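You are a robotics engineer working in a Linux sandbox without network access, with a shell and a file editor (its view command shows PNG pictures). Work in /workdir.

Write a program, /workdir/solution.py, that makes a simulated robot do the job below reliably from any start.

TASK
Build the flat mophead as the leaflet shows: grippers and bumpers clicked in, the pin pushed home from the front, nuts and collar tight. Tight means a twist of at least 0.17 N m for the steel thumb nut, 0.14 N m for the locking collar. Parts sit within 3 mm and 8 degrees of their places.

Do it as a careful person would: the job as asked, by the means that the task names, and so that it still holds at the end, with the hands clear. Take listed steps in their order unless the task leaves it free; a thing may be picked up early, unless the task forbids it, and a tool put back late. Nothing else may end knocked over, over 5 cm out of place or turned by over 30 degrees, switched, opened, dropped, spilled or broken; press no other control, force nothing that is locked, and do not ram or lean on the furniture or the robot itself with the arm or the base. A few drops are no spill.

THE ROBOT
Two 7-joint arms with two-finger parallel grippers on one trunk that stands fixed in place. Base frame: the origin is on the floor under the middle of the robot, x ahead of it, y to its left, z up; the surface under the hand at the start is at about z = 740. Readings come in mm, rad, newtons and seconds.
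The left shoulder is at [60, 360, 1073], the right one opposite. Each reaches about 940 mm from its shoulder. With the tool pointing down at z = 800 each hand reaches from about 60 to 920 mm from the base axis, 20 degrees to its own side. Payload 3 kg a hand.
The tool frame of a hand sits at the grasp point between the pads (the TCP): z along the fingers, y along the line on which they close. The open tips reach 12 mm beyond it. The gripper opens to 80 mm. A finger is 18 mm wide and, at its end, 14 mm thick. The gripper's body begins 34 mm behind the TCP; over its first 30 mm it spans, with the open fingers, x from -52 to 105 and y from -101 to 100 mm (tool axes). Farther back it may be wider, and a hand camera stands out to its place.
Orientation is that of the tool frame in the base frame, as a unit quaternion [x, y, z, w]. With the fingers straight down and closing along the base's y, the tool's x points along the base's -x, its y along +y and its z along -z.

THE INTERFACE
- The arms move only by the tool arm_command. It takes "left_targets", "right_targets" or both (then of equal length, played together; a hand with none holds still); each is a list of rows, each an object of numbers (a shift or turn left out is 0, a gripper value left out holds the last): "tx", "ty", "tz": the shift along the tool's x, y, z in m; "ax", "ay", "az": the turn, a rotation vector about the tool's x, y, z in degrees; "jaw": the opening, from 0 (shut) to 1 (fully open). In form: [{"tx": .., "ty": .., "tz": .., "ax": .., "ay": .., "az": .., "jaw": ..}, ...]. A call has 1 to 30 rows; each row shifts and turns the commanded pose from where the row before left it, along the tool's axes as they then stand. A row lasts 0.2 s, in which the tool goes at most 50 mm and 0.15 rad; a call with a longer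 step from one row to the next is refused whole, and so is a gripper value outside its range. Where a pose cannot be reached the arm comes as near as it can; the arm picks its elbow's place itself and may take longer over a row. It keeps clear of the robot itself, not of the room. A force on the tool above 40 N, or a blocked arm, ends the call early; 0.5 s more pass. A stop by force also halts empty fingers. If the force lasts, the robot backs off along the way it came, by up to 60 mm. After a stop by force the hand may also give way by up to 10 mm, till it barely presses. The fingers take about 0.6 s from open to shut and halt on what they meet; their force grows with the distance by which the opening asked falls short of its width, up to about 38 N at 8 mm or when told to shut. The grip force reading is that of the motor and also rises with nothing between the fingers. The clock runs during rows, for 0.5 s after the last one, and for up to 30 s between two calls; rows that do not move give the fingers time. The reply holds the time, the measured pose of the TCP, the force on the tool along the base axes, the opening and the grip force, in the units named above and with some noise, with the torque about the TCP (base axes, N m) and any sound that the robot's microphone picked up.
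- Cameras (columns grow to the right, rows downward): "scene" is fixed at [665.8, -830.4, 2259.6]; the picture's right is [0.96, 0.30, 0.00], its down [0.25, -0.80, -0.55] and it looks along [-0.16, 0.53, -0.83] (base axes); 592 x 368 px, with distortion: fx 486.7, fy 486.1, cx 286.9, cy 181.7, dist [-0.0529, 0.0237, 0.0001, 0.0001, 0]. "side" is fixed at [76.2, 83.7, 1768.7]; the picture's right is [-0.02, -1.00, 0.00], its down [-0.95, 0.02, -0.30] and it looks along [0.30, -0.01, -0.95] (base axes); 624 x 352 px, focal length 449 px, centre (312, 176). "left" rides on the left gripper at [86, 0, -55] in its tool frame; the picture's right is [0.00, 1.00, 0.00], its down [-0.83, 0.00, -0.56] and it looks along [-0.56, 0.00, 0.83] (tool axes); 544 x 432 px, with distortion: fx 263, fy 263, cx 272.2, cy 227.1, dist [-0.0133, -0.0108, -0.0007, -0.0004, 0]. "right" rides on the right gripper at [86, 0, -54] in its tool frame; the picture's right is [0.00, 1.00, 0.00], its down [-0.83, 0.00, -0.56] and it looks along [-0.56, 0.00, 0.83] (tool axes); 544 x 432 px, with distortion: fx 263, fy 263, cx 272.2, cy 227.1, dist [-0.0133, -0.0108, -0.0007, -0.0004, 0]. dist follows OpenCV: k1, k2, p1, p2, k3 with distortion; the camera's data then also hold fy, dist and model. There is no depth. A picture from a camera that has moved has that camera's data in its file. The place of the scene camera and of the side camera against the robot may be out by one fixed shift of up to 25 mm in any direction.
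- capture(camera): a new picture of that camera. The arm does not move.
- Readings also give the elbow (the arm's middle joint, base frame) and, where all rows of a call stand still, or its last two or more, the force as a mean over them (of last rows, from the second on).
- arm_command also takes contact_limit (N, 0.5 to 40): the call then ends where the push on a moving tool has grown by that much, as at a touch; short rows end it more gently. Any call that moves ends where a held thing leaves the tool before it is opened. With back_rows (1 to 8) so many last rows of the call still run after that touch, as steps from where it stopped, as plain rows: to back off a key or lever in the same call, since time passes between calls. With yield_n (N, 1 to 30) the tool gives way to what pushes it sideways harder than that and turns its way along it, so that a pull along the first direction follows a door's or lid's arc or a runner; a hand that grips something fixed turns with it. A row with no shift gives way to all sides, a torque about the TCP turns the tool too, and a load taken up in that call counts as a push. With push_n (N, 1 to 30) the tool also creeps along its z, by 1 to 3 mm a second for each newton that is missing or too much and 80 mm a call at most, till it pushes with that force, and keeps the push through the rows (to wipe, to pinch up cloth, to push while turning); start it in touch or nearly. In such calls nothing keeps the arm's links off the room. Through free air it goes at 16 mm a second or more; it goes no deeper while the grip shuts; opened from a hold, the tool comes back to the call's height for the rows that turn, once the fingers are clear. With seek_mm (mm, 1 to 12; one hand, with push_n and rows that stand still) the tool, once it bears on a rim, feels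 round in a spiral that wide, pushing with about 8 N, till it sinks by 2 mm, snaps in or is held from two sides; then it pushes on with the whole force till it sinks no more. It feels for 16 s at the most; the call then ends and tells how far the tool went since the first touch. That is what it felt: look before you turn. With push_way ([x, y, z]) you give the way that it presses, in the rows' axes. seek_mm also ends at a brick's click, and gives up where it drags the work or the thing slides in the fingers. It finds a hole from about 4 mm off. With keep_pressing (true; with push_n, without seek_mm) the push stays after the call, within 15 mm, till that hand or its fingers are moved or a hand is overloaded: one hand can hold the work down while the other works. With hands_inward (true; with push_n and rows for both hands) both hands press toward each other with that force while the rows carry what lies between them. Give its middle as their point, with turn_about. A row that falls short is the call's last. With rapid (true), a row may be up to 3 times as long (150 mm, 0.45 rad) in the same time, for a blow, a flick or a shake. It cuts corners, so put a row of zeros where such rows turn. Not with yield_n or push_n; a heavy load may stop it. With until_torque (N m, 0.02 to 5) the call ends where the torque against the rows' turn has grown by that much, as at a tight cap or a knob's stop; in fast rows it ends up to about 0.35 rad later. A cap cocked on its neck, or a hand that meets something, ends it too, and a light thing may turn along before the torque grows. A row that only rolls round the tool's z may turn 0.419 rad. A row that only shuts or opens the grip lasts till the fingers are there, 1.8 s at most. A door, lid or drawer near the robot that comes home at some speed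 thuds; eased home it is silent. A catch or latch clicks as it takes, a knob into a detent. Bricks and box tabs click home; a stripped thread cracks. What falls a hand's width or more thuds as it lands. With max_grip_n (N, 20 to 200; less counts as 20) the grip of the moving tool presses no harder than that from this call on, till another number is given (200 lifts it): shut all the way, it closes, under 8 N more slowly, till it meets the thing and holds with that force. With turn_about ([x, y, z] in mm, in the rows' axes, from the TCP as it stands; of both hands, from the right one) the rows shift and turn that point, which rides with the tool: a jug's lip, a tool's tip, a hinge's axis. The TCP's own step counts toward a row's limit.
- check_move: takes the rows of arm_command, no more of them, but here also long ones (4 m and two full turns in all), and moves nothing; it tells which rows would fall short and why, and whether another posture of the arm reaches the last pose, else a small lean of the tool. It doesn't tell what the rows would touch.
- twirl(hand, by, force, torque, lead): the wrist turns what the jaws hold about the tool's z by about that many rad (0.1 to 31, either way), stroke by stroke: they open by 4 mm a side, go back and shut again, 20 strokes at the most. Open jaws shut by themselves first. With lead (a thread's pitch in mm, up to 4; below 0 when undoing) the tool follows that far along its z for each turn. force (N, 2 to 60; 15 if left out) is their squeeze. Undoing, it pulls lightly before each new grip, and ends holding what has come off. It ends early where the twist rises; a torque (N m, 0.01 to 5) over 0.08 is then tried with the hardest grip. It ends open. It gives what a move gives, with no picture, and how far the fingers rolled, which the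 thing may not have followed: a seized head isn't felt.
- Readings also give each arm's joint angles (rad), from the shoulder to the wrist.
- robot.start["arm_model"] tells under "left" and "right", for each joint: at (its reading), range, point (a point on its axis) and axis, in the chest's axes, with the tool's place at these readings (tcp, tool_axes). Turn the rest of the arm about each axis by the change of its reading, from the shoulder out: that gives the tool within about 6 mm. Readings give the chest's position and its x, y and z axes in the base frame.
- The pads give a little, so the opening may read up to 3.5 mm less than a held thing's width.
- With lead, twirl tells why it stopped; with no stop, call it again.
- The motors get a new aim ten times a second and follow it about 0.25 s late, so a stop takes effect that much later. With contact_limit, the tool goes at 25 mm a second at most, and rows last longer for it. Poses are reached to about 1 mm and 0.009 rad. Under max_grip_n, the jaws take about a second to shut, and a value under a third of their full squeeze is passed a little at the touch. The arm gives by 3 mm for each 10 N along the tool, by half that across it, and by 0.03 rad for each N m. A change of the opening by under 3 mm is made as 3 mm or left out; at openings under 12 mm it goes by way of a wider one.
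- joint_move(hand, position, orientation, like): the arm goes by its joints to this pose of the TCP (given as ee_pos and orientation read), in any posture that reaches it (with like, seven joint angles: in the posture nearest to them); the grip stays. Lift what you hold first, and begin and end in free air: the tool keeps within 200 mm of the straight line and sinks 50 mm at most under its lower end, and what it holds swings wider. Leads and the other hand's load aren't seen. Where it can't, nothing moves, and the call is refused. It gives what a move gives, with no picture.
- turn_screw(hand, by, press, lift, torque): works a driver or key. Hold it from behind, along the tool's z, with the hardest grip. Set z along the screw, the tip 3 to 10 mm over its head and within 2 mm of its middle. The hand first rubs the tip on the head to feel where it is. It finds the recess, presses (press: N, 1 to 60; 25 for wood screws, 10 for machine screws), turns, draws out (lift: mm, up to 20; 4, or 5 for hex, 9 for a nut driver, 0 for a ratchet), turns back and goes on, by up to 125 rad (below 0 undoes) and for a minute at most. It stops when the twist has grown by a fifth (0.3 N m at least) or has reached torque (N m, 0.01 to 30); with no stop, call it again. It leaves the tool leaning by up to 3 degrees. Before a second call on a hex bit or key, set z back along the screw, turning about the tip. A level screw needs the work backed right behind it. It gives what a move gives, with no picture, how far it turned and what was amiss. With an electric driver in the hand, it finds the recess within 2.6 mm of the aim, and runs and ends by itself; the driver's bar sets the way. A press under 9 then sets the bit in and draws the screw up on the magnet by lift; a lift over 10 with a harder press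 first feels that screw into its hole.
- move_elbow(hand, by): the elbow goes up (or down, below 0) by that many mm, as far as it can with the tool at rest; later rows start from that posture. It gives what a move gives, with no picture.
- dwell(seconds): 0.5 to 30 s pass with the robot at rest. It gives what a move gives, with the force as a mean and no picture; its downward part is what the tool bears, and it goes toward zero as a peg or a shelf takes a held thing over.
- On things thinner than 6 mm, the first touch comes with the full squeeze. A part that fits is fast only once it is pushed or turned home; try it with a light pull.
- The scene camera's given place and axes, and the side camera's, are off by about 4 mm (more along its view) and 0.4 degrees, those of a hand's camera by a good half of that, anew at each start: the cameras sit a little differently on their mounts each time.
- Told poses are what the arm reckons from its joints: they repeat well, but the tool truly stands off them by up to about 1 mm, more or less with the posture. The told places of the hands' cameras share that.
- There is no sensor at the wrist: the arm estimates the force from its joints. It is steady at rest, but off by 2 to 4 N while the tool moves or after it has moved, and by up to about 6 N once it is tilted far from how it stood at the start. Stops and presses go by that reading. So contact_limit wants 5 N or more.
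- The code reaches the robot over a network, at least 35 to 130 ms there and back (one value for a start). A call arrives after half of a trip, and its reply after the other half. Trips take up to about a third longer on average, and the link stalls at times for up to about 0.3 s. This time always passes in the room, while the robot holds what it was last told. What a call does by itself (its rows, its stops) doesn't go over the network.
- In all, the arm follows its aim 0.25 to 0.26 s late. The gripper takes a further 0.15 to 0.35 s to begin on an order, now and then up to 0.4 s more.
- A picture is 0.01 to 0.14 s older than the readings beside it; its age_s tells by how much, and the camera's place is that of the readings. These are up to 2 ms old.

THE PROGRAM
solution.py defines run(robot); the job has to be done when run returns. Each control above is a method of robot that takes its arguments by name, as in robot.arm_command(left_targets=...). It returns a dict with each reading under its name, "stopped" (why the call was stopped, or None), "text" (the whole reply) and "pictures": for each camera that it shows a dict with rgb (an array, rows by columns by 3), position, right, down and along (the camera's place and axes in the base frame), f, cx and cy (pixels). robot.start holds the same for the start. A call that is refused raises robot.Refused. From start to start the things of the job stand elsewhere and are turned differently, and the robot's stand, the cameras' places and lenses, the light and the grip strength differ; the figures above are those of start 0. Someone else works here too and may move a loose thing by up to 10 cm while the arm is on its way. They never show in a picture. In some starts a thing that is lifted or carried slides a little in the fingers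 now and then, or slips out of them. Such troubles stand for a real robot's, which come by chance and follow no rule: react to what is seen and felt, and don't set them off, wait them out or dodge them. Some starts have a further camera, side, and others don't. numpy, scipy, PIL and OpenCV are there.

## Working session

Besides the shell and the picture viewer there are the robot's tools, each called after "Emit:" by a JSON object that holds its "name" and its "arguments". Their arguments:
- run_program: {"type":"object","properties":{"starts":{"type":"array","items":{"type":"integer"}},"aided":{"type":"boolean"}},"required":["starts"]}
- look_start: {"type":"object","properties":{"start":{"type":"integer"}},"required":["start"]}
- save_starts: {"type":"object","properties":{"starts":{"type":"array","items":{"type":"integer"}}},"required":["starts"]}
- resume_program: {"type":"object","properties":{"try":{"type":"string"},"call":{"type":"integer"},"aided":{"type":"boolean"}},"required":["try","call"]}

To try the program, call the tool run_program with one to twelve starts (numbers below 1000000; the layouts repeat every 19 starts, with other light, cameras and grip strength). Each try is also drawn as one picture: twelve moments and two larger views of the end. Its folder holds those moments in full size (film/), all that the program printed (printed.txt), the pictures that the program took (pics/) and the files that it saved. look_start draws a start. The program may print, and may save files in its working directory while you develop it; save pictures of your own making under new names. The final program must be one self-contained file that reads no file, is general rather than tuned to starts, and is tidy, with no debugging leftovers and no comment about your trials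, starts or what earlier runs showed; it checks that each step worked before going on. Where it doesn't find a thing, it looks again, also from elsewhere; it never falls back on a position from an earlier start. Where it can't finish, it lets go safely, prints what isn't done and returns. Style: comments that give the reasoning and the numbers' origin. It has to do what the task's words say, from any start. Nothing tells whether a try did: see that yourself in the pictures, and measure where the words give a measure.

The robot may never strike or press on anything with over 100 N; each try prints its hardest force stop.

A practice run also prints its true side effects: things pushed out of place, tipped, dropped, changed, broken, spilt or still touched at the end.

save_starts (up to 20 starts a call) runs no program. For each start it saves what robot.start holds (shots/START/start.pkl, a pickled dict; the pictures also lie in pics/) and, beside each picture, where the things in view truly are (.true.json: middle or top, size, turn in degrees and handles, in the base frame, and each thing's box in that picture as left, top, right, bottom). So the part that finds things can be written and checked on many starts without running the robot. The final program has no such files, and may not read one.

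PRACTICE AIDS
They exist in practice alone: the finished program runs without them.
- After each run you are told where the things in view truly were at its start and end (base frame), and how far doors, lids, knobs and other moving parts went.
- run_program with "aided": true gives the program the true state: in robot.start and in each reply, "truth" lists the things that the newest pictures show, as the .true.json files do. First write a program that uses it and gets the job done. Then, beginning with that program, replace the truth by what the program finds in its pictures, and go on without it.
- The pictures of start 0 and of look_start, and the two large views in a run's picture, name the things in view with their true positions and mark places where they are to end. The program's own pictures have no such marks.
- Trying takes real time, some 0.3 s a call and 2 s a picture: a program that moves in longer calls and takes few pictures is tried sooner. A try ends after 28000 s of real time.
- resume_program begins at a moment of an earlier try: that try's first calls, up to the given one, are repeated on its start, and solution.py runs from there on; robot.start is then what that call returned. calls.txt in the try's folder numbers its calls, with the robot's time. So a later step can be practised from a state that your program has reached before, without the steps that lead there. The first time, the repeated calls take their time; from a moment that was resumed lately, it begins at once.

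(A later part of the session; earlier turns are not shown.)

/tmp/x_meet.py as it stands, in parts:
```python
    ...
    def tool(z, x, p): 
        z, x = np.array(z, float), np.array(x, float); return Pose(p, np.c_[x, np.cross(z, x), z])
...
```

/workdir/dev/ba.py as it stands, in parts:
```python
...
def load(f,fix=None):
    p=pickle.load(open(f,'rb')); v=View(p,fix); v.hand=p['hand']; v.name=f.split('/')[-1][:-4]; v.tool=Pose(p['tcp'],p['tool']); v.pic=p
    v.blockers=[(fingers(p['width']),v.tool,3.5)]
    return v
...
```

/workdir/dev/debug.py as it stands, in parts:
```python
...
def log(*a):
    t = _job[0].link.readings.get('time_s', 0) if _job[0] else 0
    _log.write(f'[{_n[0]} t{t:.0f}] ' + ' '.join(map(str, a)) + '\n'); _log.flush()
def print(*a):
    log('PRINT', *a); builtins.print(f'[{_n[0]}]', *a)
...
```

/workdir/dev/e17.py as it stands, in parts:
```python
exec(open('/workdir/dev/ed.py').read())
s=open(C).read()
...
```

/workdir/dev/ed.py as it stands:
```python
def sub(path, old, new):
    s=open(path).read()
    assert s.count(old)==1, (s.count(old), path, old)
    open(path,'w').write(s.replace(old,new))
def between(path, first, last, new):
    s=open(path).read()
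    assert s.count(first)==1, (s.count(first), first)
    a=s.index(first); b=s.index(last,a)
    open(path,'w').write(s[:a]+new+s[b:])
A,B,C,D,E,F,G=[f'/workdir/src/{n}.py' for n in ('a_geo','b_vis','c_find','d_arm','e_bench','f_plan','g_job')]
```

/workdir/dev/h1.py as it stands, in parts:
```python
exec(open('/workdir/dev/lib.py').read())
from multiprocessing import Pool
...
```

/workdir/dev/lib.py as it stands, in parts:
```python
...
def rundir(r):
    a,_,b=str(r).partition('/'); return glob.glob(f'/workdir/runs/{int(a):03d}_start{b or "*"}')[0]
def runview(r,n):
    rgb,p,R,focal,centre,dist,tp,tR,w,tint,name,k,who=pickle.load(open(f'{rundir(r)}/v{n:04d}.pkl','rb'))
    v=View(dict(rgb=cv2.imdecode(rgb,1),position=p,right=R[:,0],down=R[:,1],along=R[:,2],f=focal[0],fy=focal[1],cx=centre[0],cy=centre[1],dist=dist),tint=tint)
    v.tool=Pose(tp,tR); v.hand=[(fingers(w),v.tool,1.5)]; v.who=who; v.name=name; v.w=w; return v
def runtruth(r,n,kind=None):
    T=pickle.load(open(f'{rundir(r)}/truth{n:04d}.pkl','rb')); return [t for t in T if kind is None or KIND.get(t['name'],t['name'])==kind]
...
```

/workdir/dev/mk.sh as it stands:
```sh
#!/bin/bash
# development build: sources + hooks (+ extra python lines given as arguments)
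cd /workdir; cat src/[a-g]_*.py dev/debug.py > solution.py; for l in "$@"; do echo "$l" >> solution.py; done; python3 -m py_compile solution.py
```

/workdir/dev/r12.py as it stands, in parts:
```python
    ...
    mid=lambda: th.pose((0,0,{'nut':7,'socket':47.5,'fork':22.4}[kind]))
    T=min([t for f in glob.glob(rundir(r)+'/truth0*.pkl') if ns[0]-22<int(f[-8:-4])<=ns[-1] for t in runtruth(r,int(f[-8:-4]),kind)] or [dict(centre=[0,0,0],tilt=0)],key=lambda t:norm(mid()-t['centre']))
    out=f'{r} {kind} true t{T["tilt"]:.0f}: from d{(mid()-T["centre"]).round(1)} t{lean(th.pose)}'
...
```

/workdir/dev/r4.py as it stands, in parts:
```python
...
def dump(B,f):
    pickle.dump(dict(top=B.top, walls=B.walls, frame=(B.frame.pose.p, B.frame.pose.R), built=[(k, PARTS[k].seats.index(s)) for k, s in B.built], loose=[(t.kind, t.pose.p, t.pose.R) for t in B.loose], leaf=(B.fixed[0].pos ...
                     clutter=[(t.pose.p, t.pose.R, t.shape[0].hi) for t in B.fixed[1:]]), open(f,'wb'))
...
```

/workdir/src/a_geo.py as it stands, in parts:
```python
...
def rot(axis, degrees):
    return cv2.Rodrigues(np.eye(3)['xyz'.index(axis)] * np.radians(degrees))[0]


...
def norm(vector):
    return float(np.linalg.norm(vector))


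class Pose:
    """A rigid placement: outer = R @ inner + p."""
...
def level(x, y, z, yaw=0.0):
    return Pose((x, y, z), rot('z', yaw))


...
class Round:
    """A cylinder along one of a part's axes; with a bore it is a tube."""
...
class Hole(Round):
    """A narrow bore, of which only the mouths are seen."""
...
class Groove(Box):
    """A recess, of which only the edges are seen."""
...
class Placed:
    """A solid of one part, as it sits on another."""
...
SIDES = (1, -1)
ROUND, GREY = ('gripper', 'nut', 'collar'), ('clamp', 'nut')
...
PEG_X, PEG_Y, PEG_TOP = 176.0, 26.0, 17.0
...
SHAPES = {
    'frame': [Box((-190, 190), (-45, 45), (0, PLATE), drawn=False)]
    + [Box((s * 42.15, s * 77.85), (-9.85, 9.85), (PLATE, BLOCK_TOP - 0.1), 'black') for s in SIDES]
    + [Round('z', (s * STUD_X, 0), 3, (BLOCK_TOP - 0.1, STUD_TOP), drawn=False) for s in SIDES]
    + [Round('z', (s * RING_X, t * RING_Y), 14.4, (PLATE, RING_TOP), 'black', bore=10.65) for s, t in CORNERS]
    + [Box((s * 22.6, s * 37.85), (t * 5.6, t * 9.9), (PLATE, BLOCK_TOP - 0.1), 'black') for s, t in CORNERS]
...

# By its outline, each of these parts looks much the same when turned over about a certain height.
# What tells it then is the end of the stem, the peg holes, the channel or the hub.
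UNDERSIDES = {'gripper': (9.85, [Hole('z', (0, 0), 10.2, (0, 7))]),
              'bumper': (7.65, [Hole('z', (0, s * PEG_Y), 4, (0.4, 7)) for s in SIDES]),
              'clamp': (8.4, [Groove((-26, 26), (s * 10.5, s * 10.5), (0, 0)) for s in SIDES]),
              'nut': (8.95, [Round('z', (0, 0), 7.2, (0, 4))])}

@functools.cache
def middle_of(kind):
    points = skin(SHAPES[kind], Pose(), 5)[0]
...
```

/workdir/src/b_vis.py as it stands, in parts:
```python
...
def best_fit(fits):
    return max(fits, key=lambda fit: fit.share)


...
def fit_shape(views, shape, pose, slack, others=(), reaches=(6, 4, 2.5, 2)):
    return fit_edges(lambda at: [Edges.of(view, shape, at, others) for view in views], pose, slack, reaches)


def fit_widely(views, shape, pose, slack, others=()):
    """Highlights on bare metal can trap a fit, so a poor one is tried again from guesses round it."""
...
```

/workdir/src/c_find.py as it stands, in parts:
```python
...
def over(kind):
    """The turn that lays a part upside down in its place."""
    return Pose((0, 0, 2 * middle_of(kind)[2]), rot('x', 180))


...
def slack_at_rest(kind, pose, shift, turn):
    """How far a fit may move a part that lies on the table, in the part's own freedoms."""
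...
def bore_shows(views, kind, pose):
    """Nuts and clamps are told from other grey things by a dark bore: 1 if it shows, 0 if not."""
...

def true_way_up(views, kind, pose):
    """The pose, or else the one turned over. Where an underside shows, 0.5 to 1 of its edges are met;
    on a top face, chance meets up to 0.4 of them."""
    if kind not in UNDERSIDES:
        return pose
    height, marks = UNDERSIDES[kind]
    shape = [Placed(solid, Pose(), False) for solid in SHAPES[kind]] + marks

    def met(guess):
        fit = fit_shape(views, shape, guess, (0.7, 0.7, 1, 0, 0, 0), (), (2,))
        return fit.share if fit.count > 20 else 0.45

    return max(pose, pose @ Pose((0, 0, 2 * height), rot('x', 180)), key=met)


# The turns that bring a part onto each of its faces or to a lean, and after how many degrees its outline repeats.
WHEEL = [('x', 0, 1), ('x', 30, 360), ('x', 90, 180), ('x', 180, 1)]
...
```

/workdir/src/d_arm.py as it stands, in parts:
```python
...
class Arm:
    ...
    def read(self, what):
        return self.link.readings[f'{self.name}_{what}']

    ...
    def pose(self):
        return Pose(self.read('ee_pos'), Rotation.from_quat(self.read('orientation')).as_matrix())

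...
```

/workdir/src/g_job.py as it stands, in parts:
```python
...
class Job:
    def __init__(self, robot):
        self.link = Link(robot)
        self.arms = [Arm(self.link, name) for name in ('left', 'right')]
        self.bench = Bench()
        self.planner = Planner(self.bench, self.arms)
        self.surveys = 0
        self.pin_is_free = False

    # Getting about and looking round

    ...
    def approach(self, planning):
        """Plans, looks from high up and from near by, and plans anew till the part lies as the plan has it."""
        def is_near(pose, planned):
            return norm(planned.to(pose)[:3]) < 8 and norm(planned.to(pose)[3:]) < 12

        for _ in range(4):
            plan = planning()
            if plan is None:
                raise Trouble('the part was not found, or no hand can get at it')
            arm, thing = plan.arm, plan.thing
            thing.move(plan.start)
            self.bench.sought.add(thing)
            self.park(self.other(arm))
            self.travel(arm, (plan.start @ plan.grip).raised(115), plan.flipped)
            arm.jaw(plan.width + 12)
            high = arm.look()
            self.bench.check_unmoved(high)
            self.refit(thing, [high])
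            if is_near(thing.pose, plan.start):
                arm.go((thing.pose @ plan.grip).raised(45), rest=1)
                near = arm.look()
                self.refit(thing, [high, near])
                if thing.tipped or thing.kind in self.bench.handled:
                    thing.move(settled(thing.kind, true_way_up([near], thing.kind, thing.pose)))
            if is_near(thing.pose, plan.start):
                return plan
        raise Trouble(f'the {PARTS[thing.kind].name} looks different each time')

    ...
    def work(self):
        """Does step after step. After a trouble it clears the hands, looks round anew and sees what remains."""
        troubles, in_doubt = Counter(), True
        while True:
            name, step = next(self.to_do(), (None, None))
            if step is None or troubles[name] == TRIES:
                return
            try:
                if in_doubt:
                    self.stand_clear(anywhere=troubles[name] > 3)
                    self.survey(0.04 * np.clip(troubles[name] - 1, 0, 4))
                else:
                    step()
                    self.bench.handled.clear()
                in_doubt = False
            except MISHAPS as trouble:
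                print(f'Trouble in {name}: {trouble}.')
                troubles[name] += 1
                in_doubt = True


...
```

View /workdir/pics/m1.png

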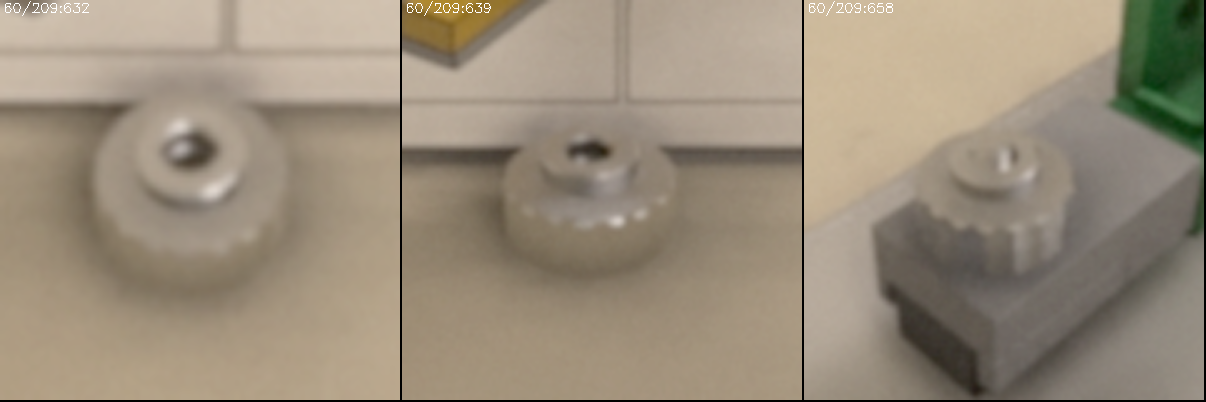

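```bash
cd /workdir; export OMP_NUM_THREADS=1; python3 dev/lg.py 60/209 650 672 '' 170 | grep -v "FIT sight" | cut -c1-170 | head -40; python3 - <<'E'
import glob,re,collections,numpy as np
# height of the tool at the end of lower, against the planned height, for nuts
out=[]
for f in sorted(glob.glob('/workdir/runs/0[4-6][0-9]_start*/log.txt')):
    if int(f.split('/')[3][:3])<45: continue
    cur=None; last=None; n=0
    for l in open(f):
        m=re.search(r"PLAN (\w+) .*'tool', \(([-\d.]+), ([-\d.]+), ([-\d.]+);",l)
        if m: cur=(m[1],float(m[4])); n=0
        if 'lower<mount' in l and cur:
            z=re.search(r'\(([-\d.]+), ([-\d.]+), ([-\d.]+);',l); last=float(z[3]); n+=1
        if 'let_go<mount' in l and cur and cur[0]=='nut': out.append((round(last-cur[1]-6,1),n,f.split('/')[3]))
d=np.array([o[0] for o in out]); print(len(d),np.percentile(d,(0,2,10,50,90,98,100))); print(sorted(out)[:8]); print(collections.Counter(o[1] for o in out))
E
```

```text
650 PRINT slide nut [2.3 0.09 0.37] [-0.01 0.26 0 ]
650 FIT refit_frame frame (453.1 55.8 740.6 -91.5 0.3) 0.72 n 388 d [ 0.03 -0.04 0.61 -0.09 -0.3 0.09]
651 lower L 2 (456.8 118.5 811.4 -46.4 19.4) F[-2.5 1.7 1.4] w23.5
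652 lower L 12 {cl: 5} (456.8 118.8 808.4 -46.4 19.3) F[-2.5 2.1 2. ] w23.5 STOP4 touch
653 lower L 8 {push_n: 8} (456.8 118.8 808.3 -46.5 19.4) F[-2.4 1.7 7.4] w23.5
654 lower L 1 (456.0 119.2 808.5 -46.4 19.5) F[-2.7 1.9 2.8] w23.5
655 lower L 8 {push_n: 8 seek_mm: 4} (451.3 124.0 799.9 -46.5 19.3) F[-2.9 1.3 -0.3] w23.5 went: [-5.1 4.7 -8.2] | STOP8 it sank and bears again or is held from two sides
656 let_go L 1 (451.3 124.0 800.0 -46.5 19.3) F[-2.5 1.1 1.2] w33.3
657 mount L 6 (451.4 123.8 849.8 -46.5 19.3) F[-0.5 1.1 1.7] w33.3
658 FIT refit_frame frame (453.4 55.7 740.9 -91.5 0.3) 0.85 n 326 d [ 0.09 0.3 0.93 -0.09 -0.26 -0.02]
658 FIT inspect nut (455.4 118.7 779.1 -46.5 0.2) 0.35 n 92 d [ 0.85 -0.49 -1.36 0.18 -0.11 0 ]
658 STEP tightening thumb nut 2
659 try_routes L J (454.9 120.0 841.6 0.1 0.2) F[0.5 1.1 1.9] w33.3
660 FIT refit_frame frame (453.3 55.7 739.0 -91.6 0.2) 0.88 n 252 d [-0.07 -0.14 -1.04 0.16 0.05 -0.01]
660 FIT screw nut (454.7 119.6 774.4 -91.6 0.0) 0.39 n 67 d [ 0.14 -0.29 -0.05 0 0 0 ]
660 FIT screw nut (455.4 119.6 777.7 -91.6 0.0) 0.51 n 68 d [ 0.1 0.4 0.24 0 0 0 ]
660 FIT screw nut (453.9 119.6 780.5 -91.6 0.0) 0.40 n 91 d [ 0.15 -1.08 0.02 0 0 0 ]
661 screw L 1 (455.3 119.2 816.7 0.1 0.4) F[0.1 2.3 1.9] w33.3
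662 screw L 7 {cl: 8} (455.3 119.8 791.1 -0.5 0.1) F[0.1 1.7 1.7] w33.3
663 screw L 0 {by: (2.792) torque: 0.17} (455.2 120.1 791.1 -160.5 0.1) F[-1.9 2. 2.3] w38.0 rolled: 2.793 | strokes: 2
664 screw L 23 (455.4 120.4 790.8 0.5 0.2) F[-0.6 0.5 1.5] w38.0
665 screw L 0 {by: (2.792) torque: 0.17} (454.9 120.0 790.9 -159.7 0.3) F[-2.6 2.4 1.6] w37.7 rolled: 2.793 | strokes: 2
666 screw L 23 (455.1 120.4 790.5 0.2 0.2) F[-0.1 0.7 1.6] w37.7
667 screw L 0 {by: (2.792) torque: 0.17} (454.9 120.0 790.6 -160.1 0.1) F[0 1.4 2. ] w38.3 rolled: 2.793 | strokes: 2
668 screw L 23 (455.1 120.3 790.3 0.2 0.3) F[-0.9 0.5 0.9] w38.3
669 screw L 0 {by: (2.792) torque: 0.17} (454.1 121.3 790.0 -160.1 0.3) F[ 0 -0.4 1.7] w38.3 rolled: 2.793 | strokes: 2
670 screw L 23 (455.9 119.0 792.5 0.1 0.2) F[-0.3 1.1 1. ] w38.3
671 screw L 0 {by: (2.792) torque: 0.17} (454.0 119.7 792.2 -160.1 0.6) F[-0.6 0.8 2. ] w37.7 rolled: 2.793 | strokes: 2
672 screw L 23 (456.2 120.3 792.4 0.2 0.6) F[-0.7 1.8 1.7] w37.7
96 [-1.6  -1.51 -1.05 -0.2   0.6   2.11  3.1 ]
[(-1.6, 5, '047_start23'), (-1.6, 5, '056_start219'), (-1.5, 5, '049_start169'), (-1.4, 5, '047_start23'), (-1.3, 5, '047_start27'), (-1.3, 5, '051_start177'), (-1.2, 5, '051_start176'), (-1.2, 5, '060_start208')]
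Counter({2: 43, 5: 33, 4: 20})
```

```bash
cd /workdir; export OMP_NUM_THREADS=1; grep -l "does not get tight" runs/0[4-6]*/printed.txt; sed -n 140,162p src/c_find.py; grep -n "^def over\|^def settled\|^def is_askew\|^def slack_at_rest\|^def fit_widely\|^def fit_shape" -A16 src/*.py | cut -d- -f3- | cut -c1-130 | head -130; sed -n 1,45p dev/debug.py
```

```text
runs/060_start209/printed.txt
        offsets = np.arange(-100, 101) * CELL
        guesses = []
        for yaw in yaws:
            u, v, _ = level(0, 0, 0, yaw).inv(mesh(offsets, offsets, [0])).T.reshape(3, len(offsets), -1)
            along, deep = np.abs(u) < length / 2, (v > 0) & (v < behind)
            ends = (np.abs(u) < length / 2 + 20) & ~along & deep
            sides = along & ~deep & (v > -12) & (v < behind + 12 * closed)
            kernel = (along & deep) / (along & deep).sum() - 0.7 * sides / sides.sum() - 0.3 * ends / ends.sum()
            _, score, _, (j, i) = cv2.minMaxLoc(cv2.filter2D(taken, -1, kernel, borderType=cv2.BORDER_CONSTANT))
            guesses.append((score, level(XS[i], YS[j], TABLE, yaw)))
        return max(guesses, key=lambda guess: guess[0])


def rests_of(kind):
    """The ways in which a part is laid out, each with the turns about the vertical that tell it apart."""
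    def every(step, period=360):
        return np.arange(0, period, step)

    if kind == 'pin':
        # On the table its tip dips by 6 degrees; on the pin rest, or half on it, it lies higher.
        return [(Pose((8, 0, z), rot('y', dip)), every(15)) for z, dip in ((7.2, 6), (11, 0), (8, -6), (11, 14))]
    return [(Pose(), [0] if kind in ROUND else every(10, 360 if kind == 'clamp' else 180))]

src/b_vis.py:188:def fit_shape(views, shape, pose, slack, others=(), reaches=(6, 4, 2.5, 2)):
    return fit_edges(lambda at: [Edges.of(view, shape, at, others) for view in views], pose, slack, reaches)


src/b_vis.py:192:def fit_widely(views, shape, pose, slack, others=()):
    """Highlights on bare metal can trap a fit, so a poor one is tried again from guesses round it."""
    best = best_fit(fit_shape(views, shape, pose, slack, others, reaches) for reaches in ((8, 5, 3, 2), (2.5, 2)))
    steps = [sign * step for step in np.diag(slack) if step.max() >= 2 for sign in SIDES]
    for step in steps * 2:
        if best.share < 0.75:
            fit = fit_shape(views, shape, best.pose.nudged(step), slack, others, (5, 3, 2, 2))
            best = fit if fit.share > best.share + 0.05 else best
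    return best


def camera_fix(view, width):
    """The camera's true place on its mount, from the two black pads, whose place in the tool is known.

    The told turn of the camera is good to 0.25 degrees, which matters little so near by.
    """
    points, inward = [], []

src/c_find.py:174:def over(kind):
    """The turn that lays a part upside down in its place."""
    return Pose((0, 0, 2 * middle_of(kind)[2]), rot('x', 180))


src/c_find.py:179:def is_askew(kind, pose):
    """If a part lies other than flat on the table, be it upright or upside down."""
    return kind != 'pin' and not stands(pose) and not stands(pose @ over(kind))


src/c_find.py:184:def settled(kind, pose):
    """A part that lies all but flat on the table does so exactly."""
    if kind == 'pin' or is_askew(kind, pose):
        return pose
    turn = Pose() if stands(pose) else over(kind)
    return level(*(pose @ turn).p[:2], TABLE, (pose @ turn).yaw) @ turn


src/c_find.py:192:def slack_at_rest(kind, pose, shift, turn):
    """How far a fit may move a part that lies on the table, in the part's own freedoms."""
    if kind == 'pin':
        return shift, shift, 1.5, 0, 4, turn
    if is_askew(kind, pose):
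        return shift, shift, shift, turn, turn, 2 * turn
    return shift, shift, 1, 0, 0, turn * (kind not in ROUND)


def bore_shows(views, kind, pose):
    """Nuts and clamps are told from other grey things by a dark bore: 1 if it shows, 0 if not."""
    if kind not in GREY:
        return 1.0
    bore = SHAPES[kind][-1]
    angles = spaced(0, 2 * np.pi, 0.6)
    ring = np.c_[np.cos(angles), np.sin(angles), 0 * angles]
    darker = []


# ======================= development hooks =======================
import pickle, sys, time, traceback, builtins
np.set_printoptions(precision=2, suppress=True, linewidth=200)
Pose.lean = property(lambda self: float(np.degrees(np.arccos(min(1.0, abs(self.R[2, 2]))))))
Pose.__repr__ = lambda self: f'({self.p[0]:.1f}, {self.p[1]:.1f}, {self.p[2]:.1f}; yaw {self.yaw:.1f}, lean {self.lean:.1f})'
_log = open('log.txt', 'w'); _n = [0, 0]; _job = [None]; _pics = [0]
def log(*a):
    t = _job[0].link.readings.get('time_s', 0) if _job[0] else 0
    _log.write(f'[{_n[0]} t{t:.0f}] ' + ' '.join(map(str, a)) + '\n'); _log.flush()
def print(*a):
    log('PRINT', *a); builtins.print(f'[{_n[0]}]', *a)
def _extra(rep):
    skip = ('left_', 'right_', 'chest', 'time_s', 'left joints', 'right joints', 'stops so far')
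    return ' | '.join(l for l in rep['text'].split('\n') if not l.startswith(skip))
def _callers():
    return '<'.join(f.name for f in traceback.extract_stack()[::-1] if f.name in dir(Job) and not f.name.startswith('_') and f.name not in ('work', 'fit_part'))
_call = Link.call
def _logged(self, control, **kw):
    _n[0] += 1
    rep = _call(self, control, **kw)
    if control != 'capture':
        name = kw.get('hand') or ('left' if 'left_targets' in kw else 'right')
        arm = _job[0].arms[name == 'right']
        opts = {k: v for k, v in kw.items() if k in ('contact_limit', 'push_n', 'seek_mm', 'by', 'torque')}
        ex = _extra(rep)
        log(' ', _callers(), name[0].upper(), 'J' if control == 'joint_move' else len(kw.get(name + '_targets', [])), opts or '', arm.pose, f"F{arm.force} Mz{arm.read('moment')[2]} w{arm.width} g{arm.read('gripper_force')}", ex[:330])
    elif rep.get('truth'):
        t = rep['truth']; t = t.get('things', []) if isinstance(t, dict) else t
        pickle.dump(t, open(f'truth{_n[0]:04d}.pkl', 'wb'))
    return rep
Link.call = _logged
_look = Arm.look
def _kept(self):
    view = _look(self); view.n = _n[0]
    rgb = cv2.imencode('.png', view.rgb)[1] if KEEP_RGB else None
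    _pics[0] += 1
    pickle.dump((rgb, view.camera.p, view.camera.R, view.focal, view.centre, view.dist, view.tool.p, view.tool.R, self.width, self.tint, self.name, _pics[0], _callers()), open(f'v{_n[0]:04d}.pkl', 'wb'))
    return view
Arm.look = _kept
_fit_shape = fit_shape
_fits = []
def fit_shape(views, shape, pose, slack, others=(), reaches=(6, 4, 2.5, 2)):
    fit = _fit_shape(views, shape, pose, slack, others, reaches)
```

```bash
cd /workdir; export OMP_NUM_THREADS=1; cat > dev/h2.py <<'E'
exec(open('/workdir/dev/lib.py').read())
cases=[]
for d in sorted(glob.glob('/workdir/runs/0[4-6][0-9]_start*')):
    b=int(d.split('/')[-1][:3]); r=f"{b}/{d.split('start')[-1]}"
    if b<42 or not glob.glob(d+'/truth0*.pkl') or not os.path.exists(d+'/log.txt'): continue
    ns=sorted({int(l[1:].split()[0]) for l in open(d+'/log.txt') if 'FIT refit nut' in l.replace('  ',' ') or ('FIT' in l and 'refit' in l and ' nut' in l)})
    for n in ns:
        if not os.path.exists(f'{d}/truth{n:04d}.pkl'): continue
        try: v=runview(r,n)
        except Exception as e: continue
        if v.tool.p[2]>825: continue
        for t in runtruth(r,n,'nut'):
            c=np.array(t['centre']); tilt=t.get('tilt',0)
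            if norm((c-v.tool.p)[:2])<15 and (tilt<4 or tilt>176) and c[2]<760: cases.append((r,n,c,tilt>90))
pickle.dump(cases,open('/workdir/dev/nutcases.pkl','wb'))
print(len(cases),sum(c[3] for c in cases),[(c[0],c[1],c[2][2]) for c in cases if c[3]])
E
python3 dev/h2.py
```

```text
134 13 [('44/33', 430, np.float64(747.0)), ('47/20', 282, np.float64(747.0)), ('47/20', 488, np.float64(747.0)), ('47/21', 351, np.float64(747.0)), ('47/21', 357, np.float64(747.0)), ('47/21', 405, np.float64(747.0)), ('47/28', 542, np.float64(757.0)), ('49/166', 650, np.float64(747.0)), ('60/209', 426, np.float64(747.0)), ('60/209', 491, np.float64(747.0)), ('60/209', 531, np.float64(747.0)), ('60/209', 634, np.float64(747.0)), ('60/209', 639, np.float64(747.0))]
```

```bash
cd /workdir; export OMP_NUM_THREADS=1; cat > dev/h3.py <<'E'
exec(open('/workdir/dev/lib.py').read())
cases=pickle.load(open('/workdir/dev/nutcases.pkl','rb')); rng=np.random.default_rng(0)
R=[]
for r,n,c,up in cases:
    v=runview(r,n); z=c[2]-7; xy=c[:2]+rng.normal(0,1,2); f=[]
    for turn in (Pose(),over('nut')):
        p=level(*xy,z)@turn
        fit=fit_widely([v],SHAPES['nut'],p,(4,4,1,0,0,0))
        f+= [fit.share]
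        if turn.R[2,2]<0:
            shape=[Placed(s,Pose(),False) for s in SHAPES['nut']]+UNDERSIDES['nut'][1]
            f+=[fit_shape([v],shape,fit.pose,(0.7,0.7,1,0,0,0),(),(2,)).share]
        f+=[bore_shows([v],'nut',fit.pose if turn.R[2,2]>0 else fit.pose@over('nut'))]
    R.append((up,*f,v.tool.lean))
    if up or f[0]-f[2]<0.12: print(r,n,'UPSIDE' if up else 'upright','whole up %.2f bore %.2f | whole over %.2f hub %.2f bore %.2f'%tuple(f),'lean %.0f'%v.tool.lean)
R=np.array(R,float); u=R[R[:,0]==0]; print('upright diff',np.percentile(u[:,1]-u[:,3],(0,2,10,50,100)),'hub',np.percentile(u[:,4],(0,50,90,98,100)))
E
python3 dev/h3.py
```

```text
44/33 430 UPSIDE whole up 0.53 bore 1.00 | whole over 0.73 hub 0.59 bore 1.00 lean 0
47/20 282 UPSIDE whole up 0.68 bore 1.00 | whole over 0.78 hub 0.53 bore 1.00 lean 2
47/20 488 UPSIDE whole up 0.49 bore 1.00 | whole over 0.79 hub 0.62 bore 1.00 lean 4
47/21 351 UPSIDE whole up 0.54 bore 1.00 | whole over 0.55 hub 0.60 bore 0.69 lean 0
47/21 357 UPSIDE whole up 0.52 bore 1.00 | whole over 0.60 hub 0.59 bore 0.78 lean 2
47/21 405 UPSIDE whole up 0.60 bore 1.00 | whole over 0.65 hub 0.52 bore 1.00 lean 3
47/28 542 UPSIDE whole up 0.64 bore 1.00 | whole over 0.68 hub 0.69 bore 1.00 lean 1
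49/166 650 UPSIDE whole up 0.79 bore 1.00 | whole over 0.85 hub 0.79 bore 1.00 lean 2
60/209 426 UPSIDE whole up 0.50 bore 0.00 | whole over 0.50 hub 0.51 bore 1.00 lean 19
60/209 491 UPSIDE whole up 0.44 bore 1.00 | whole over 0.55 hub 0.47 bore 1.00 lean 22
60/209 531 UPSIDE whole up 0.47 bore 0.00 | whole over 0.56 hub 0.55 bore 1.00 lean 22
60/209 634 UPSIDE whole up 0.49 bore 0.00 | whole over 0.52 hub 0.43 bore 1.00 lean 19
60/209 639 UPSIDE whole up 0.50 bore 0.00 | whole over 0.52 hub 0.43 bore 1.00 lean 22
upright diff [0.19 0.27 0.32 0.4  0.57] hub [0.   0.08 0.2  0.26 0.34]
```

```bash
cd /workdir; export OMP_NUM_THREADS=1; cat > dev/h4.py <<'E'
exec(open('/workdir/dev/lib.py').read())
rng=np.random.default_rng(0); out=[]
for d in sorted(glob.glob('/workdir/runs/0[4-6][0-9]_start*')):
    b=int(d.split('/')[-1][:3]); r=f"{b}/{d.split('start')[-1]}"
    if b<42 or not glob.glob(d+'/truth0*.pkl') or not os.path.exists(d+'/log.txt'): continue
    seen={}
    for l in open(d+'/log.txt'):
        m=__import__('re').search(r'^\[(\d+) .*FIT refit\S* (nut|clamp|gripper|bumper)\b',l)
        if m: seen[int(m[1])]=m[2]
    for n,kind in seen.items():
        if not os.path.exists(f'{d}/truth{n:04d}.pkl'): continue
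        T=[t for t in runtruth(r,n,kind) if (t.get('tilt',0)<4 or t.get('tilt',0)>176) and t['centre'][2]<760]
        if not T: continue
        try: v=runview(r,n)
        except Exception: continue
        if v.tool.p[2]>825: continue
        t=min(T,key=lambda t:norm((t['centre']-v.tool.p)[:2])); c=np.array(t['centre']); up=t.get('tilt',0)>90
        if norm((c-v.tool.p)[:2])>(15 if kind in ROUND else 40): continue
        if not up and rng.uniform()>(0.5 if kind=='nut' else 0.3): continue
        z=740+10*(c[2]>753); h,marks=UNDERSIDES[kind]; shape=[Placed(s,Pose(),False) for s in SHAPES[kind]]+marks
        for turn in (Pose(),over(kind)):
            yaws=[0] if kind in ROUND else [v.tool.yaw+a for a in (0,90,180,270)]
            p=best_fit(fit_shape([v],SHAPES[kind],level(*c[:2],z,y)@turn,(4,4,1,0,0,8*(kind not in ROUND))) for y in yaws).pose
            p=fit_widely([v],SHAPES[kind],p,(4,4,1,0,0,8*(kind not in ROUND))).pose
            G=[p,p@Pose((0,0,2*h),rot('x',180))]; G=G if turn.R[2,2]>0 else G[::-1]
            W=[fit_shape([v],SHAPES[kind],g,(0.7,0.7,1,0,0,0),(),(2,)).share for g in G]
            M=fit_shape([v],shape,G[1],(0.7,0.7,1,0,0,0),(),(2,)).share
            out.append((kind,up,r,n,W[0],W[1],M))
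pickle.dump(out,open('/workdir/dev/wayup.pkl','wb'))
for kind in UNDERSIDES:
    for up in (False,True):
        A=np.array([o[4:] for o in out if o[0]==kind and o[1]==up])
        if len(A): print(kind,'upside' if up else 'upright',len(A),'marks',np.percentile(A[:,2],(0,5,50,95,100)),'marks+diff',np.percentile(A[:,2]+A[:,1]-A[:,0],(0,5,50,95,100)))
E
timeout 570 python3 dev/h4.py
```

```text
gripper upright 110 marks [0.25 0.29 0.36 0.46 0.52] marks+diff [0.25 0.28 0.35 0.46 0.52]
gripper upside 24 marks [0.45 0.49 0.66 0.81 0.85] marks+diff [0.44 0.52 0.66 0.81 0.85]
bumper upright 72 marks [0.   0.   0.01 0.09 0.17] marks+diff [-0.02 -0.01  0.    0.08  0.17]
bumper upside 8 marks [0.53 0.53 0.71 0.98 0.98] marks+diff [0.53 0.53 0.71 0.98 0.99]
clamp upright 84 marks [0.02 0.02 0.06 0.18 0.2 ] marks+diff [-0.04 -0.    0.08  0.25  0.32]
clamp upside 16 marks [0.77 0.77 0.89 0.97 0.97] marks+diff [0.81 0.83 1.   1.07 1.07]
nut upright 116 marks [0.   0.   0.12 0.22 0.27] marks+diff [-0.35 -0.31 -0.14  0.15  0.31]
nut upside 26 marks [0.27 0.37 0.53 0.73 0.82] marks+diff [0.23 0.35 0.55 0.75 0.86]
```

```bash
cd /workdir; export OMP_NUM_THREADS=1; sed -e "s/G=\[p,p@Pose((0,0,2\*h),rot('x',180))\]; G=G if/G=[p,p@over(kind)]; G=G if/" -e "s/W=\[fit_shape(\[v\],SHAPES\[kind\],g,(0.7,0.7,1,0,0,0),(),(2,)).share for g in G\]/F=[fit_widely([v],SHAPES[kind]+marks*(kind!='nut'),g,(3,3,1,0,0,0)) for g in G]; W=[f.share for f in F]; G=[f.pose for f in F]/" dev/h4.py > dev/h5.py; cat >> dev/h5.py <<'E'
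        if len(A): print('     diff',np.percentile(A[:,1]-A[:,0],(0,5,50,95,100)))
E
timeout 575 python3 dev/h5.py
```

```text
gripper upright 110 marks [0.29 0.3  0.37 0.49 0.52] marks+diff [-0.13 -0.11 -0.02  0.16  0.28]
     diff [-0.45 -0.43 -0.39 -0.31 -0.24]
gripper upside 24 marks [0.44 0.58 0.8  0.85 0.86] marks+diff [0.25 0.38 0.59 0.85 1.12]
     diff [-0.26 -0.25 -0.21  0.01  0.28]
bumper upright 72 marks [0.   0.   0.01 0.08 0.17] marks+diff [-0.28 -0.27 -0.26 -0.16 -0.04]
     diff [-0.28 -0.27 -0.26 -0.23 -0.21]
bumper upside 8 marks [0.5  0.5  0.74 0.95 0.95] marks+diff [0.35 0.35 0.73 0.96 0.96]
     diff [-0.15 -0.15 -0.02  0.03  0.03]
clamp upright 84 marks [0.06 0.44 0.52 0.59 0.61] marks+diff [-0.53 -0.04  0.08  0.29  0.47]
     diff [-0.6  -0.52 -0.45 -0.26 -0.12]
clamp upside 16 marks [0.79 0.79 0.9  0.97 0.97] marks+diff [0.82 0.82 1.09 1.15 1.15]
     diff [0.03 0.03 0.17 0.22 0.23]
nut upright 116 marks [0.   0.   0.07 0.2  0.26] marks+diff [-0.58 -0.48 -0.33 -0.07 -0.03]
     diff [-0.58 -0.49 -0.39 -0.26 -0.22]
nut upside 26 marks [0.34 0.42 0.54 0.73 0.76] marks+diff [0.3  0.39 0.6  0.8  0.87]
     diff [-0.03 -0.03  0.04  0.18  0.25]
```

```bash
cd /workdir; export OMP_NUM_THREADS=1; python3 - <<'E'
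exec(open('dev/ed.py').read())
between(A,"# By its outline, each of these parts looks much","@functools.cache\ndef middle_of",'''# By its outline, each of these parts looks much the same when turned over. What tells it then is the end of
# the stem, the peg holes, the channel or the hub. The number lies midway between what these marks score
# where they show and what they score by chance.
UNDERSIDES = {'gripper': (0.3, [Hole('z', (0, 0), 10.2, (0, 7))]),
              'bumper': (0.2, [Hole('z', (0, s * PEG_Y), 4, (0.4, 7)) for s in SIDES]),
              'clamp': (0.6, [Groove((-26, 26), (s * 10.5, s * 10.5), (0, 0)) for s in SIDES]),
              'nut': (0.15, [Round('z', (0, 0), 7.2, (0, 4))])}


''')
between(C,"def true_way_up(","# The turns that bring a part",'''def true_way_up(views, kind, pose):
    """The pose, or else the one turned over: by the whole shape, and by the marks of the underside."""
    if kind not in UNDERSIDES:
        return pose
    par, marks = UNDERSIDES[kind]
    bare = [Placed(solid, Pose(), False) for solid in SHAPES[kind]]

    def met(guess):
        whole = fit_widely(views, SHAPES[kind] + marks, guess, slack_at_rest(kind, guess, 3, 0))
        under = fit_shape(views, bare + marks, whole.pose, (0.7, 0.7, 1, 0, 0, 0), (), (2,))
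        return whole.share + (under.share if under.count > 20 else par)

    return max(pose, pose @ over(kind), key=met)


''')
sub(G,"thing.kind in self.bench.handled:","thing.kind in self.bench.handled | self.troubled:")
sub(G,"        self.pin_is_free = False\n","        self.pin_is_free = False\n        self.troubled = set()   # the kinds that were in hand when a step went wrong; one may lie upside down\n")
sub(G,"                troubles[name] += 1\n","                troubles[name] += 1\n                self.troubled |= self.bench.handled\n")
E
python3 - <<'E'
s=open('/workdir/dev/h4.py').read()
a=s.index("            G=[p,"); b=s.index("pickle.dump")
s=s[:a]+'''            par,marks=UNDERSIDES[kind]; bare=[Placed(q,Pose(),False) for q in SHAPES[kind]]
            G=[p,p@over(kind)]; G=G if turn.R[2,2]>0 else G[::-1]; S=[]
            for g in G:
                w=fit_widely([v],SHAPES[kind]+marks,g,slack_at_rest(kind,g,3,0)); u=fit_shape([v],bare+marks,w.pose,(0.7,0.7,1,0,0,0),(),(2,))
                S+=[w.share+(u.share if u.count>20 else 0),u.count]
            out.append((kind,up,r,n,S[2]-S[0],S[1],S[3],z))
for kind in UNDERSIDES:
    for up in (False,True):
        A=np.array([o[4:] for o in out if o[0]==kind and o[1]==up])
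        if len(A): print(kind,'upside' if up else 'upright',len(A),np.percentile(A[:,0],(0,2,5,50,95,98,100)),'marks seen upright',A[:,1].max(),'over',A[:,2].min(),'on plate',A[A[:,3]>745,0])
'''
open('/workdir/dev/h6.py','w').write(s)
E
timeout 570 python3 dev/h6.py; grep -n "^def stands" -A6 src/*.py
```

```text
gripper upright 110 [-0.22 -0.13 -0.13 -0.03  0.16  0.19  0.28] marks seen upright 0.0 over 70.0 on plate []
gripper upside 24 [0.25 0.3  0.38 0.59 0.85 1.   1.12] marks seen upright 0.0 over 69.0 on plate []
bumper upright 72 [-0.28 -0.28 -0.27 -0.26 -0.16 -0.08 -0.04] marks seen upright 0.0 over 48.0 on plate []
bumper upside 8 [0.35 0.35 0.35 0.73 0.96 0.96 0.96] marks seen upright 0.0 over 56.0 on plate []
clamp upright 84 [-0.53 -0.17 -0.04  0.08  0.29  0.33  0.47] marks seen upright 0.0 over 240.0 on plate []
clamp upside 16 [0.82 0.82 0.82 1.09 1.15 1.15 1.15] marks seen upright 0.0 over 248.0 on plate []
nut upright 116 [-0.61 -0.56 -0.55 -0.33 -0.08 -0.04  0.14] marks seen upright 0.0 over 42.0 on plate [-0.1  -0.12]
nut upside 26 [0.26 0.35 0.45 0.58 0.81 0.82 0.83] marks seen upright 0.0 over 41.0 on plate [0.69 0.71]
src/c_find.py:168:def stands(pose):
src/c_find.py-169-    """If a part stands upright on the table. A fit from afar may lean by 10 degrees, but a part
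src/c_find.py-170-    that truly leans on something is also raised."""
src/c_find.py-171-    return pose.R[2, 2] > np.cos(np.radians(15)) and pose.p[2] < TABLE + 3.5
src/c_find.py-172-
src/c_find.py-173-
src/c_find.py-174-def over(kind):
--
src/f_plan.py:45:def stands_up(grip, width, room):
src/f_plan.py-46-    """If a hand with this grip can stand its part on the table: from above, with room under the hand's body."""
src/f_plan.py-47-    return grip.R[2, 2] < -0.57 and lowest(grip, BODY) > room and lowest(grip, fingers(width)) > room - 9
src/f_plan.py-48-
src/f_plan.py-49-
src/f_plan.py-50-@functools.cache
src/f_plan.py-51-def hand_solid(width):
```

```bash
cd /workdir; export OMP_NUM_THREADS=1; python3 - <<'E'
exec(open('dev/ed.py').read())
sub(A,"'gripper': (0.3, [","'gripper': (0.27, [")
sub(A,"'bumper': (0.2, [","'bumper': (0.15, [")
sub(A,"'nut': (0.15, [","'nut': (0.2, [")
sub(A,'''# the stem, the peg holes, the channel or the hub. The number lies midway between what these marks score
# where they show and what they score by chance.
''','''# the stem, the peg holes, the channel or the hub. The number is the share of edges that these marks must add:
# midway between what they add where they show and what they add by chance.
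''')
sub(C,'''        return whole.share + (under.share if under.count > 20 else par)

    return max(pose, pose @ over(kind), key=met)
''','''        return whole.share + (under.share if under.count > 20 else par), whole.pose

    (score, _), (other_score, turned) = met(pose), met(pose @ over(kind))
    return turned if other_score > score else pose
''')
E
python3 dev/lg.py 60/204 548 556 '' 200 | grep -v FIT | cut -c1-200; python3 dev/lg.py 60/206 400 445 '(PRINT|PLAN|SURVEY)' 700 | sed -e 's/leaf.*{[^}]*}//' | cut -c1-420;  python3 dev/lg.py 60/205 276 360 '(PRINT|PLAN)' 200; python3 - <<'E'
exec(open('/workdir/dev/lib.py').read())
for r,n,k in (('60/206',400,'nut'),('60/206',436,'nut'),('60/205',310,'clamp'),('60/204',560,'nut')):
    ns=[int(f[-8:-4]) for f in sorted(glob.glob(rundir(r)+'/truth*.pkl'))]
    S={str((t['centre'],t.get('tilt'))) for m in ns if n-28<=m<=n for t in runtruth(r,m,k)}; print(r,n,S)
E
```

```text
548 shut R 1 (629.3 -290.1 755.3 120.0 0.0) F[ 0.6 -0.2 1.1] w24.1
550 grip R 2 (629.1 -290.2 781.5 120.0 0.0) F[ 0.7 0 -0.6] w24.1
551 R 1 (629.3 -290.1 805.1 120.0 0.0) F[0.6 0.3 0.8] w24.1
552 R 12 (650.7 -0.7 844.7 119.9 0.1) F[ 0.1 -0.5 0.5] w28.1
552 PRINT Trouble in fitting thumb nut 1: DROP nut.
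552 STEP fitting thumb nut 1
553 stand_clear R 1 (650.7 -0.8 844.7 119.9 0.0) F[ 0.2 -0.5 0.6] w34.2 heard: thud thud
554 stand_clear R 2 (650.2 -0.9 893.9 119.9 0.1) F[ 1.7 0.8 -0.1] w34.2
555 try_routes R J (439.7 -370.0 1035.5 -0.0 20.0) F[0.7 0.5 0.7] w34.2
556 try_routes R 1 {cl: 12} (439.7 -370.0 1034.5 -0.0 20.0) F[0.9 0.6 0.1] w34.2
401 PLAN nut None
401 PLAN drag None
401 PRINT Trouble in fitting thumb nut 2: the part was not found or no hand can get at it.
437 SURVEY frame (624.8 90.6 740.0 -80.6 0.0)  [(socket (718.3 -344.4 740.0 81.1 0.0)) (collar (758.9 -2.0 740.0 0.0 0.0)) (pin (472.1 65.4 747.3 44.6 3.1))] clutter [array([ 619. -228.]) array([496. 102.])]
437 PLAN nut None
437 PLAN drag None
437 PRINT Trouble in fitting thumb nut 2: the part was not found or no hand can get at it.
278 PRINT Trouble in fitting clamp 2: DROP clamp.
311 PLAN clamp None
311 PLAN drag None
311 PRINT Trouble in fitting clamp 2: the part was not found or no hand can get at it.
341 PLAN clamp (clamp (94.3) left grasp (632.5 93.5 802.4 -12.0 32.8) w 28.5 seat None tool None tipped True (630.6 96.1 777.8 -12.0 87.6))
344 PLAN clamp (clamp (92.1) left grasp (640.3 106.3 801.3 -96.0 21.3) w 16.3 seat None tool None tipped True (633.3 92.5 777.1 174.0 83.1))
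347 PLAN clamp (clamp (91.0) left grasp (646.6 105.6 803.5 -96.1 25.4) w 16.3 seat None tool None tipped True (637.1 95.1 778.1 173.9 89.9))
352 PLAN clamp (clamp (64.7) left grasp (645.4 86.2 787.8 173.2 2.0) w 28.5 seat None tool None tipped True (636.9 87.8 769.8 173.2 89.4))
357 PRINT Trouble in fitting clamp 2: the clamp looks different each time.
60/206 400 set()
60/206 436 {'([635.0, 27.0, 781.0], 0)', '([612.0, -91.0, 773.0], 0)'}
60/205 310 {'([622.0, -22.0, 766.0], 37)', '([656.0, 136.0, 766.0], 0)'}
60/204 560 {'([630.0, -289.0, 747.0], 0)', '([543.0, -186.0, 747.0], 0)', '([291.0, -1676.0, 13.0], 90)', '([628.0, -290.0, 747.0], 0)'}
```

```bash
cd /workdir; python3 dev/lg.py 60/209 384 392 '' 120 | grep -v FIT | head -8; dev/mk.sh "BUILT=[('gripper',i) for i in range(4)]+[('bumper',0),('bumper',1),('fork',0),('clamp',0),('clamp',1)]" "_td = Job.to_do
def _until(self):
    for name, step in _td(self):
        if 'socket' in name: return
        yield name, step
Job.to_do = _until
_i2 = Job.__init__
def _i3(self, robot):
    _i2(self, robot); self.bench.handled.add('nut'); self.troubled.add('nut'); self.bench.counted['nut'] = 2
    self.bench.holders = [clutter(np.array(c) + mesh((-22, 22), (-22, 22))) for c in ((470, -230), (342, 60))]
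Job.__init__ = _i3"
```

```text
384 try_routes R J (480.0 -93.5 875.0 80.7 0.5) F[-1.1 0.2 2.3] w0.0 stopped (right hand): the held thing left the tool
384 PRINT Trouble in fitting thumb nut 1: the thumb nut has slipped from the fingers.
384 STEP fitting thumb nut 1
385 stand_clear R 1 (482.4 -99.6 873.4 80.3 0.5) F[-0.6 -1.3 0 ] w6.1
386 stand_clear R 2 (482.6 -99.9 923.8 80.3 0.4) F[ 0.5 -0.3 0 ] w6.1
387 try_routes R J (440.1 -369.9 1035.6 -0.1 19.9) F[0.2 0.4 2.4] w6.1
388 try_routes R 1 {cl: 12} (440.2 -369.7 1035.1 0.0 20.0) F[0.1 0.3 2.4] w6.1
389 survey L 1 (440.3 370.0 1034.2 0.1 20.2) F[ 1.4 0.6 -0.1] w80.0
```

Emit:
{"name": "resume_program", "arguments": {"try": "060_start209", "call": 388, "aided": true}}

```text
start 209: the program ran to its end; ended at 1341 s after 336 calls; force stops 1, the hardest at 40 N; side effects: none; picture: runs/061_start209/film.png
truly, at the start (base frame, mm): bare mop frame middle [453.0, 61.0, 766.0], turned -91.0 degrees; saddle clamp middle [315.0, 389.0, 748.0], turned 39.0 degrees; saddle clamp middle [305.0, 249.0, 748.0], turned 17.0 degrees; swivel fork middle [318.0, 138.0, 762.0], turned -41.0 degrees; pole socket middle [361.0, -133.0, 788.0], turned 131.0 degrees; pivot pin middle [331.0, -73.0, 747.0], turned 109.0 degrees; cloth gripper middle [394.0, 444.0, 747.0], turned 74.0 degrees; cloth gripper middle [376.0, 315.0, 747.0], turned 101.0 degrees; cloth gripper middle [312.0, 329.0, 747.0], turned -178.0 degrees; cloth gripper middle [458.0, 347.0, 747.0], turned 117.0 degrees; end bumper middle [553.0, 332.0, 748.0], turned 123.0 degrees; steel thumb nut middle [402.0, -190.0, 747.0], turned 62.0 degrees; end bumper middle [586.0, -251.0, 748.0], turned -95.0 degrees; steel thumb nut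 middle [468.0, -308.0, 747.0], turned -82.0 degrees; locking collar middle [545.0, -37.0, 751.0], turned 72.0 degrees; pin rest middle [342.0, 60.0, 747.0], turned -90.0 degrees
truly, at the end (base frame, mm): bare mop frame middle [449.0, 56.0, 766.0], turned -92.0 degrees; saddle clamp middle [450.0, 108.0, 766.0], turned 88.0 degrees; saddle clamp middle [447.0, 5.0, 766.0], turned -92.0 degrees; swivel fork middle [449.0, 56.0, 772.0], turned -92.0 degrees; pole socket middle [361.0, -133.0, 788.0], turned 131.0 degrees; pivot pin middle [331.0, -73.0, 747.0], turned 109.0 degrees; cloth gripper middle [429.0, 181.0, 758.0], turned 65.0 degrees; cloth gripper middle [420.0, -67.0, 758.0], turned 24.0 degrees; cloth gripper middle [468.0, -68.0, 758.0], turned -165.0 degrees; cloth gripper middle [477.0, 180.0, 758.0], turned 115.0 degrees; end bumper middle [455.0, 232.0, 758.0], turned 88.0 degrees; steel thumb nut middle [446.0, -8.0, 781.0], turned -97.0 degrees; end bumper middle [443.0, -119.0, 758.0], turned 88.0 degrees; steel thumb nut middle [631.0, -22.0, 747.0], turned -50.0 degrees; locking collar middle [589.0, -114.0, 751.0], turned 74.0 degrees; socket stand middle [470.0, -230.0, 751.0], turned -90.0 degrees
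[34] Trouble in fitting thumb nut 1: the thumb nut is not where it was.
[130] Trouble in fitting thumb nut 2: the part was not found, or no hand can get at it.
[162] Trouble in fitting thumb nut 2: the part was not found, or no hand can get at it.
[192] Trouble in fitting thumb nut 2: the part was not found, or no hand can get at it.
[220] Trouble in fitting thumb nut 2: the part was not found, or no hand can get at it.
[250] Trouble in fitting thumb nut 2: the part was not found, or no hand can get at it.
[278] Trouble in fitting thumb nut 2: the part was not found, or no hand can get at it.
[308] Trouble in fitting thumb nut 2: the part was not found, or no hand can get at it.
[336] Trouble in fitting thumb nut 2: the part was not found, or no hand can get at it.
[336] Not done: fitting thumb nut 2.
[336] cpu 338 pics 135
```

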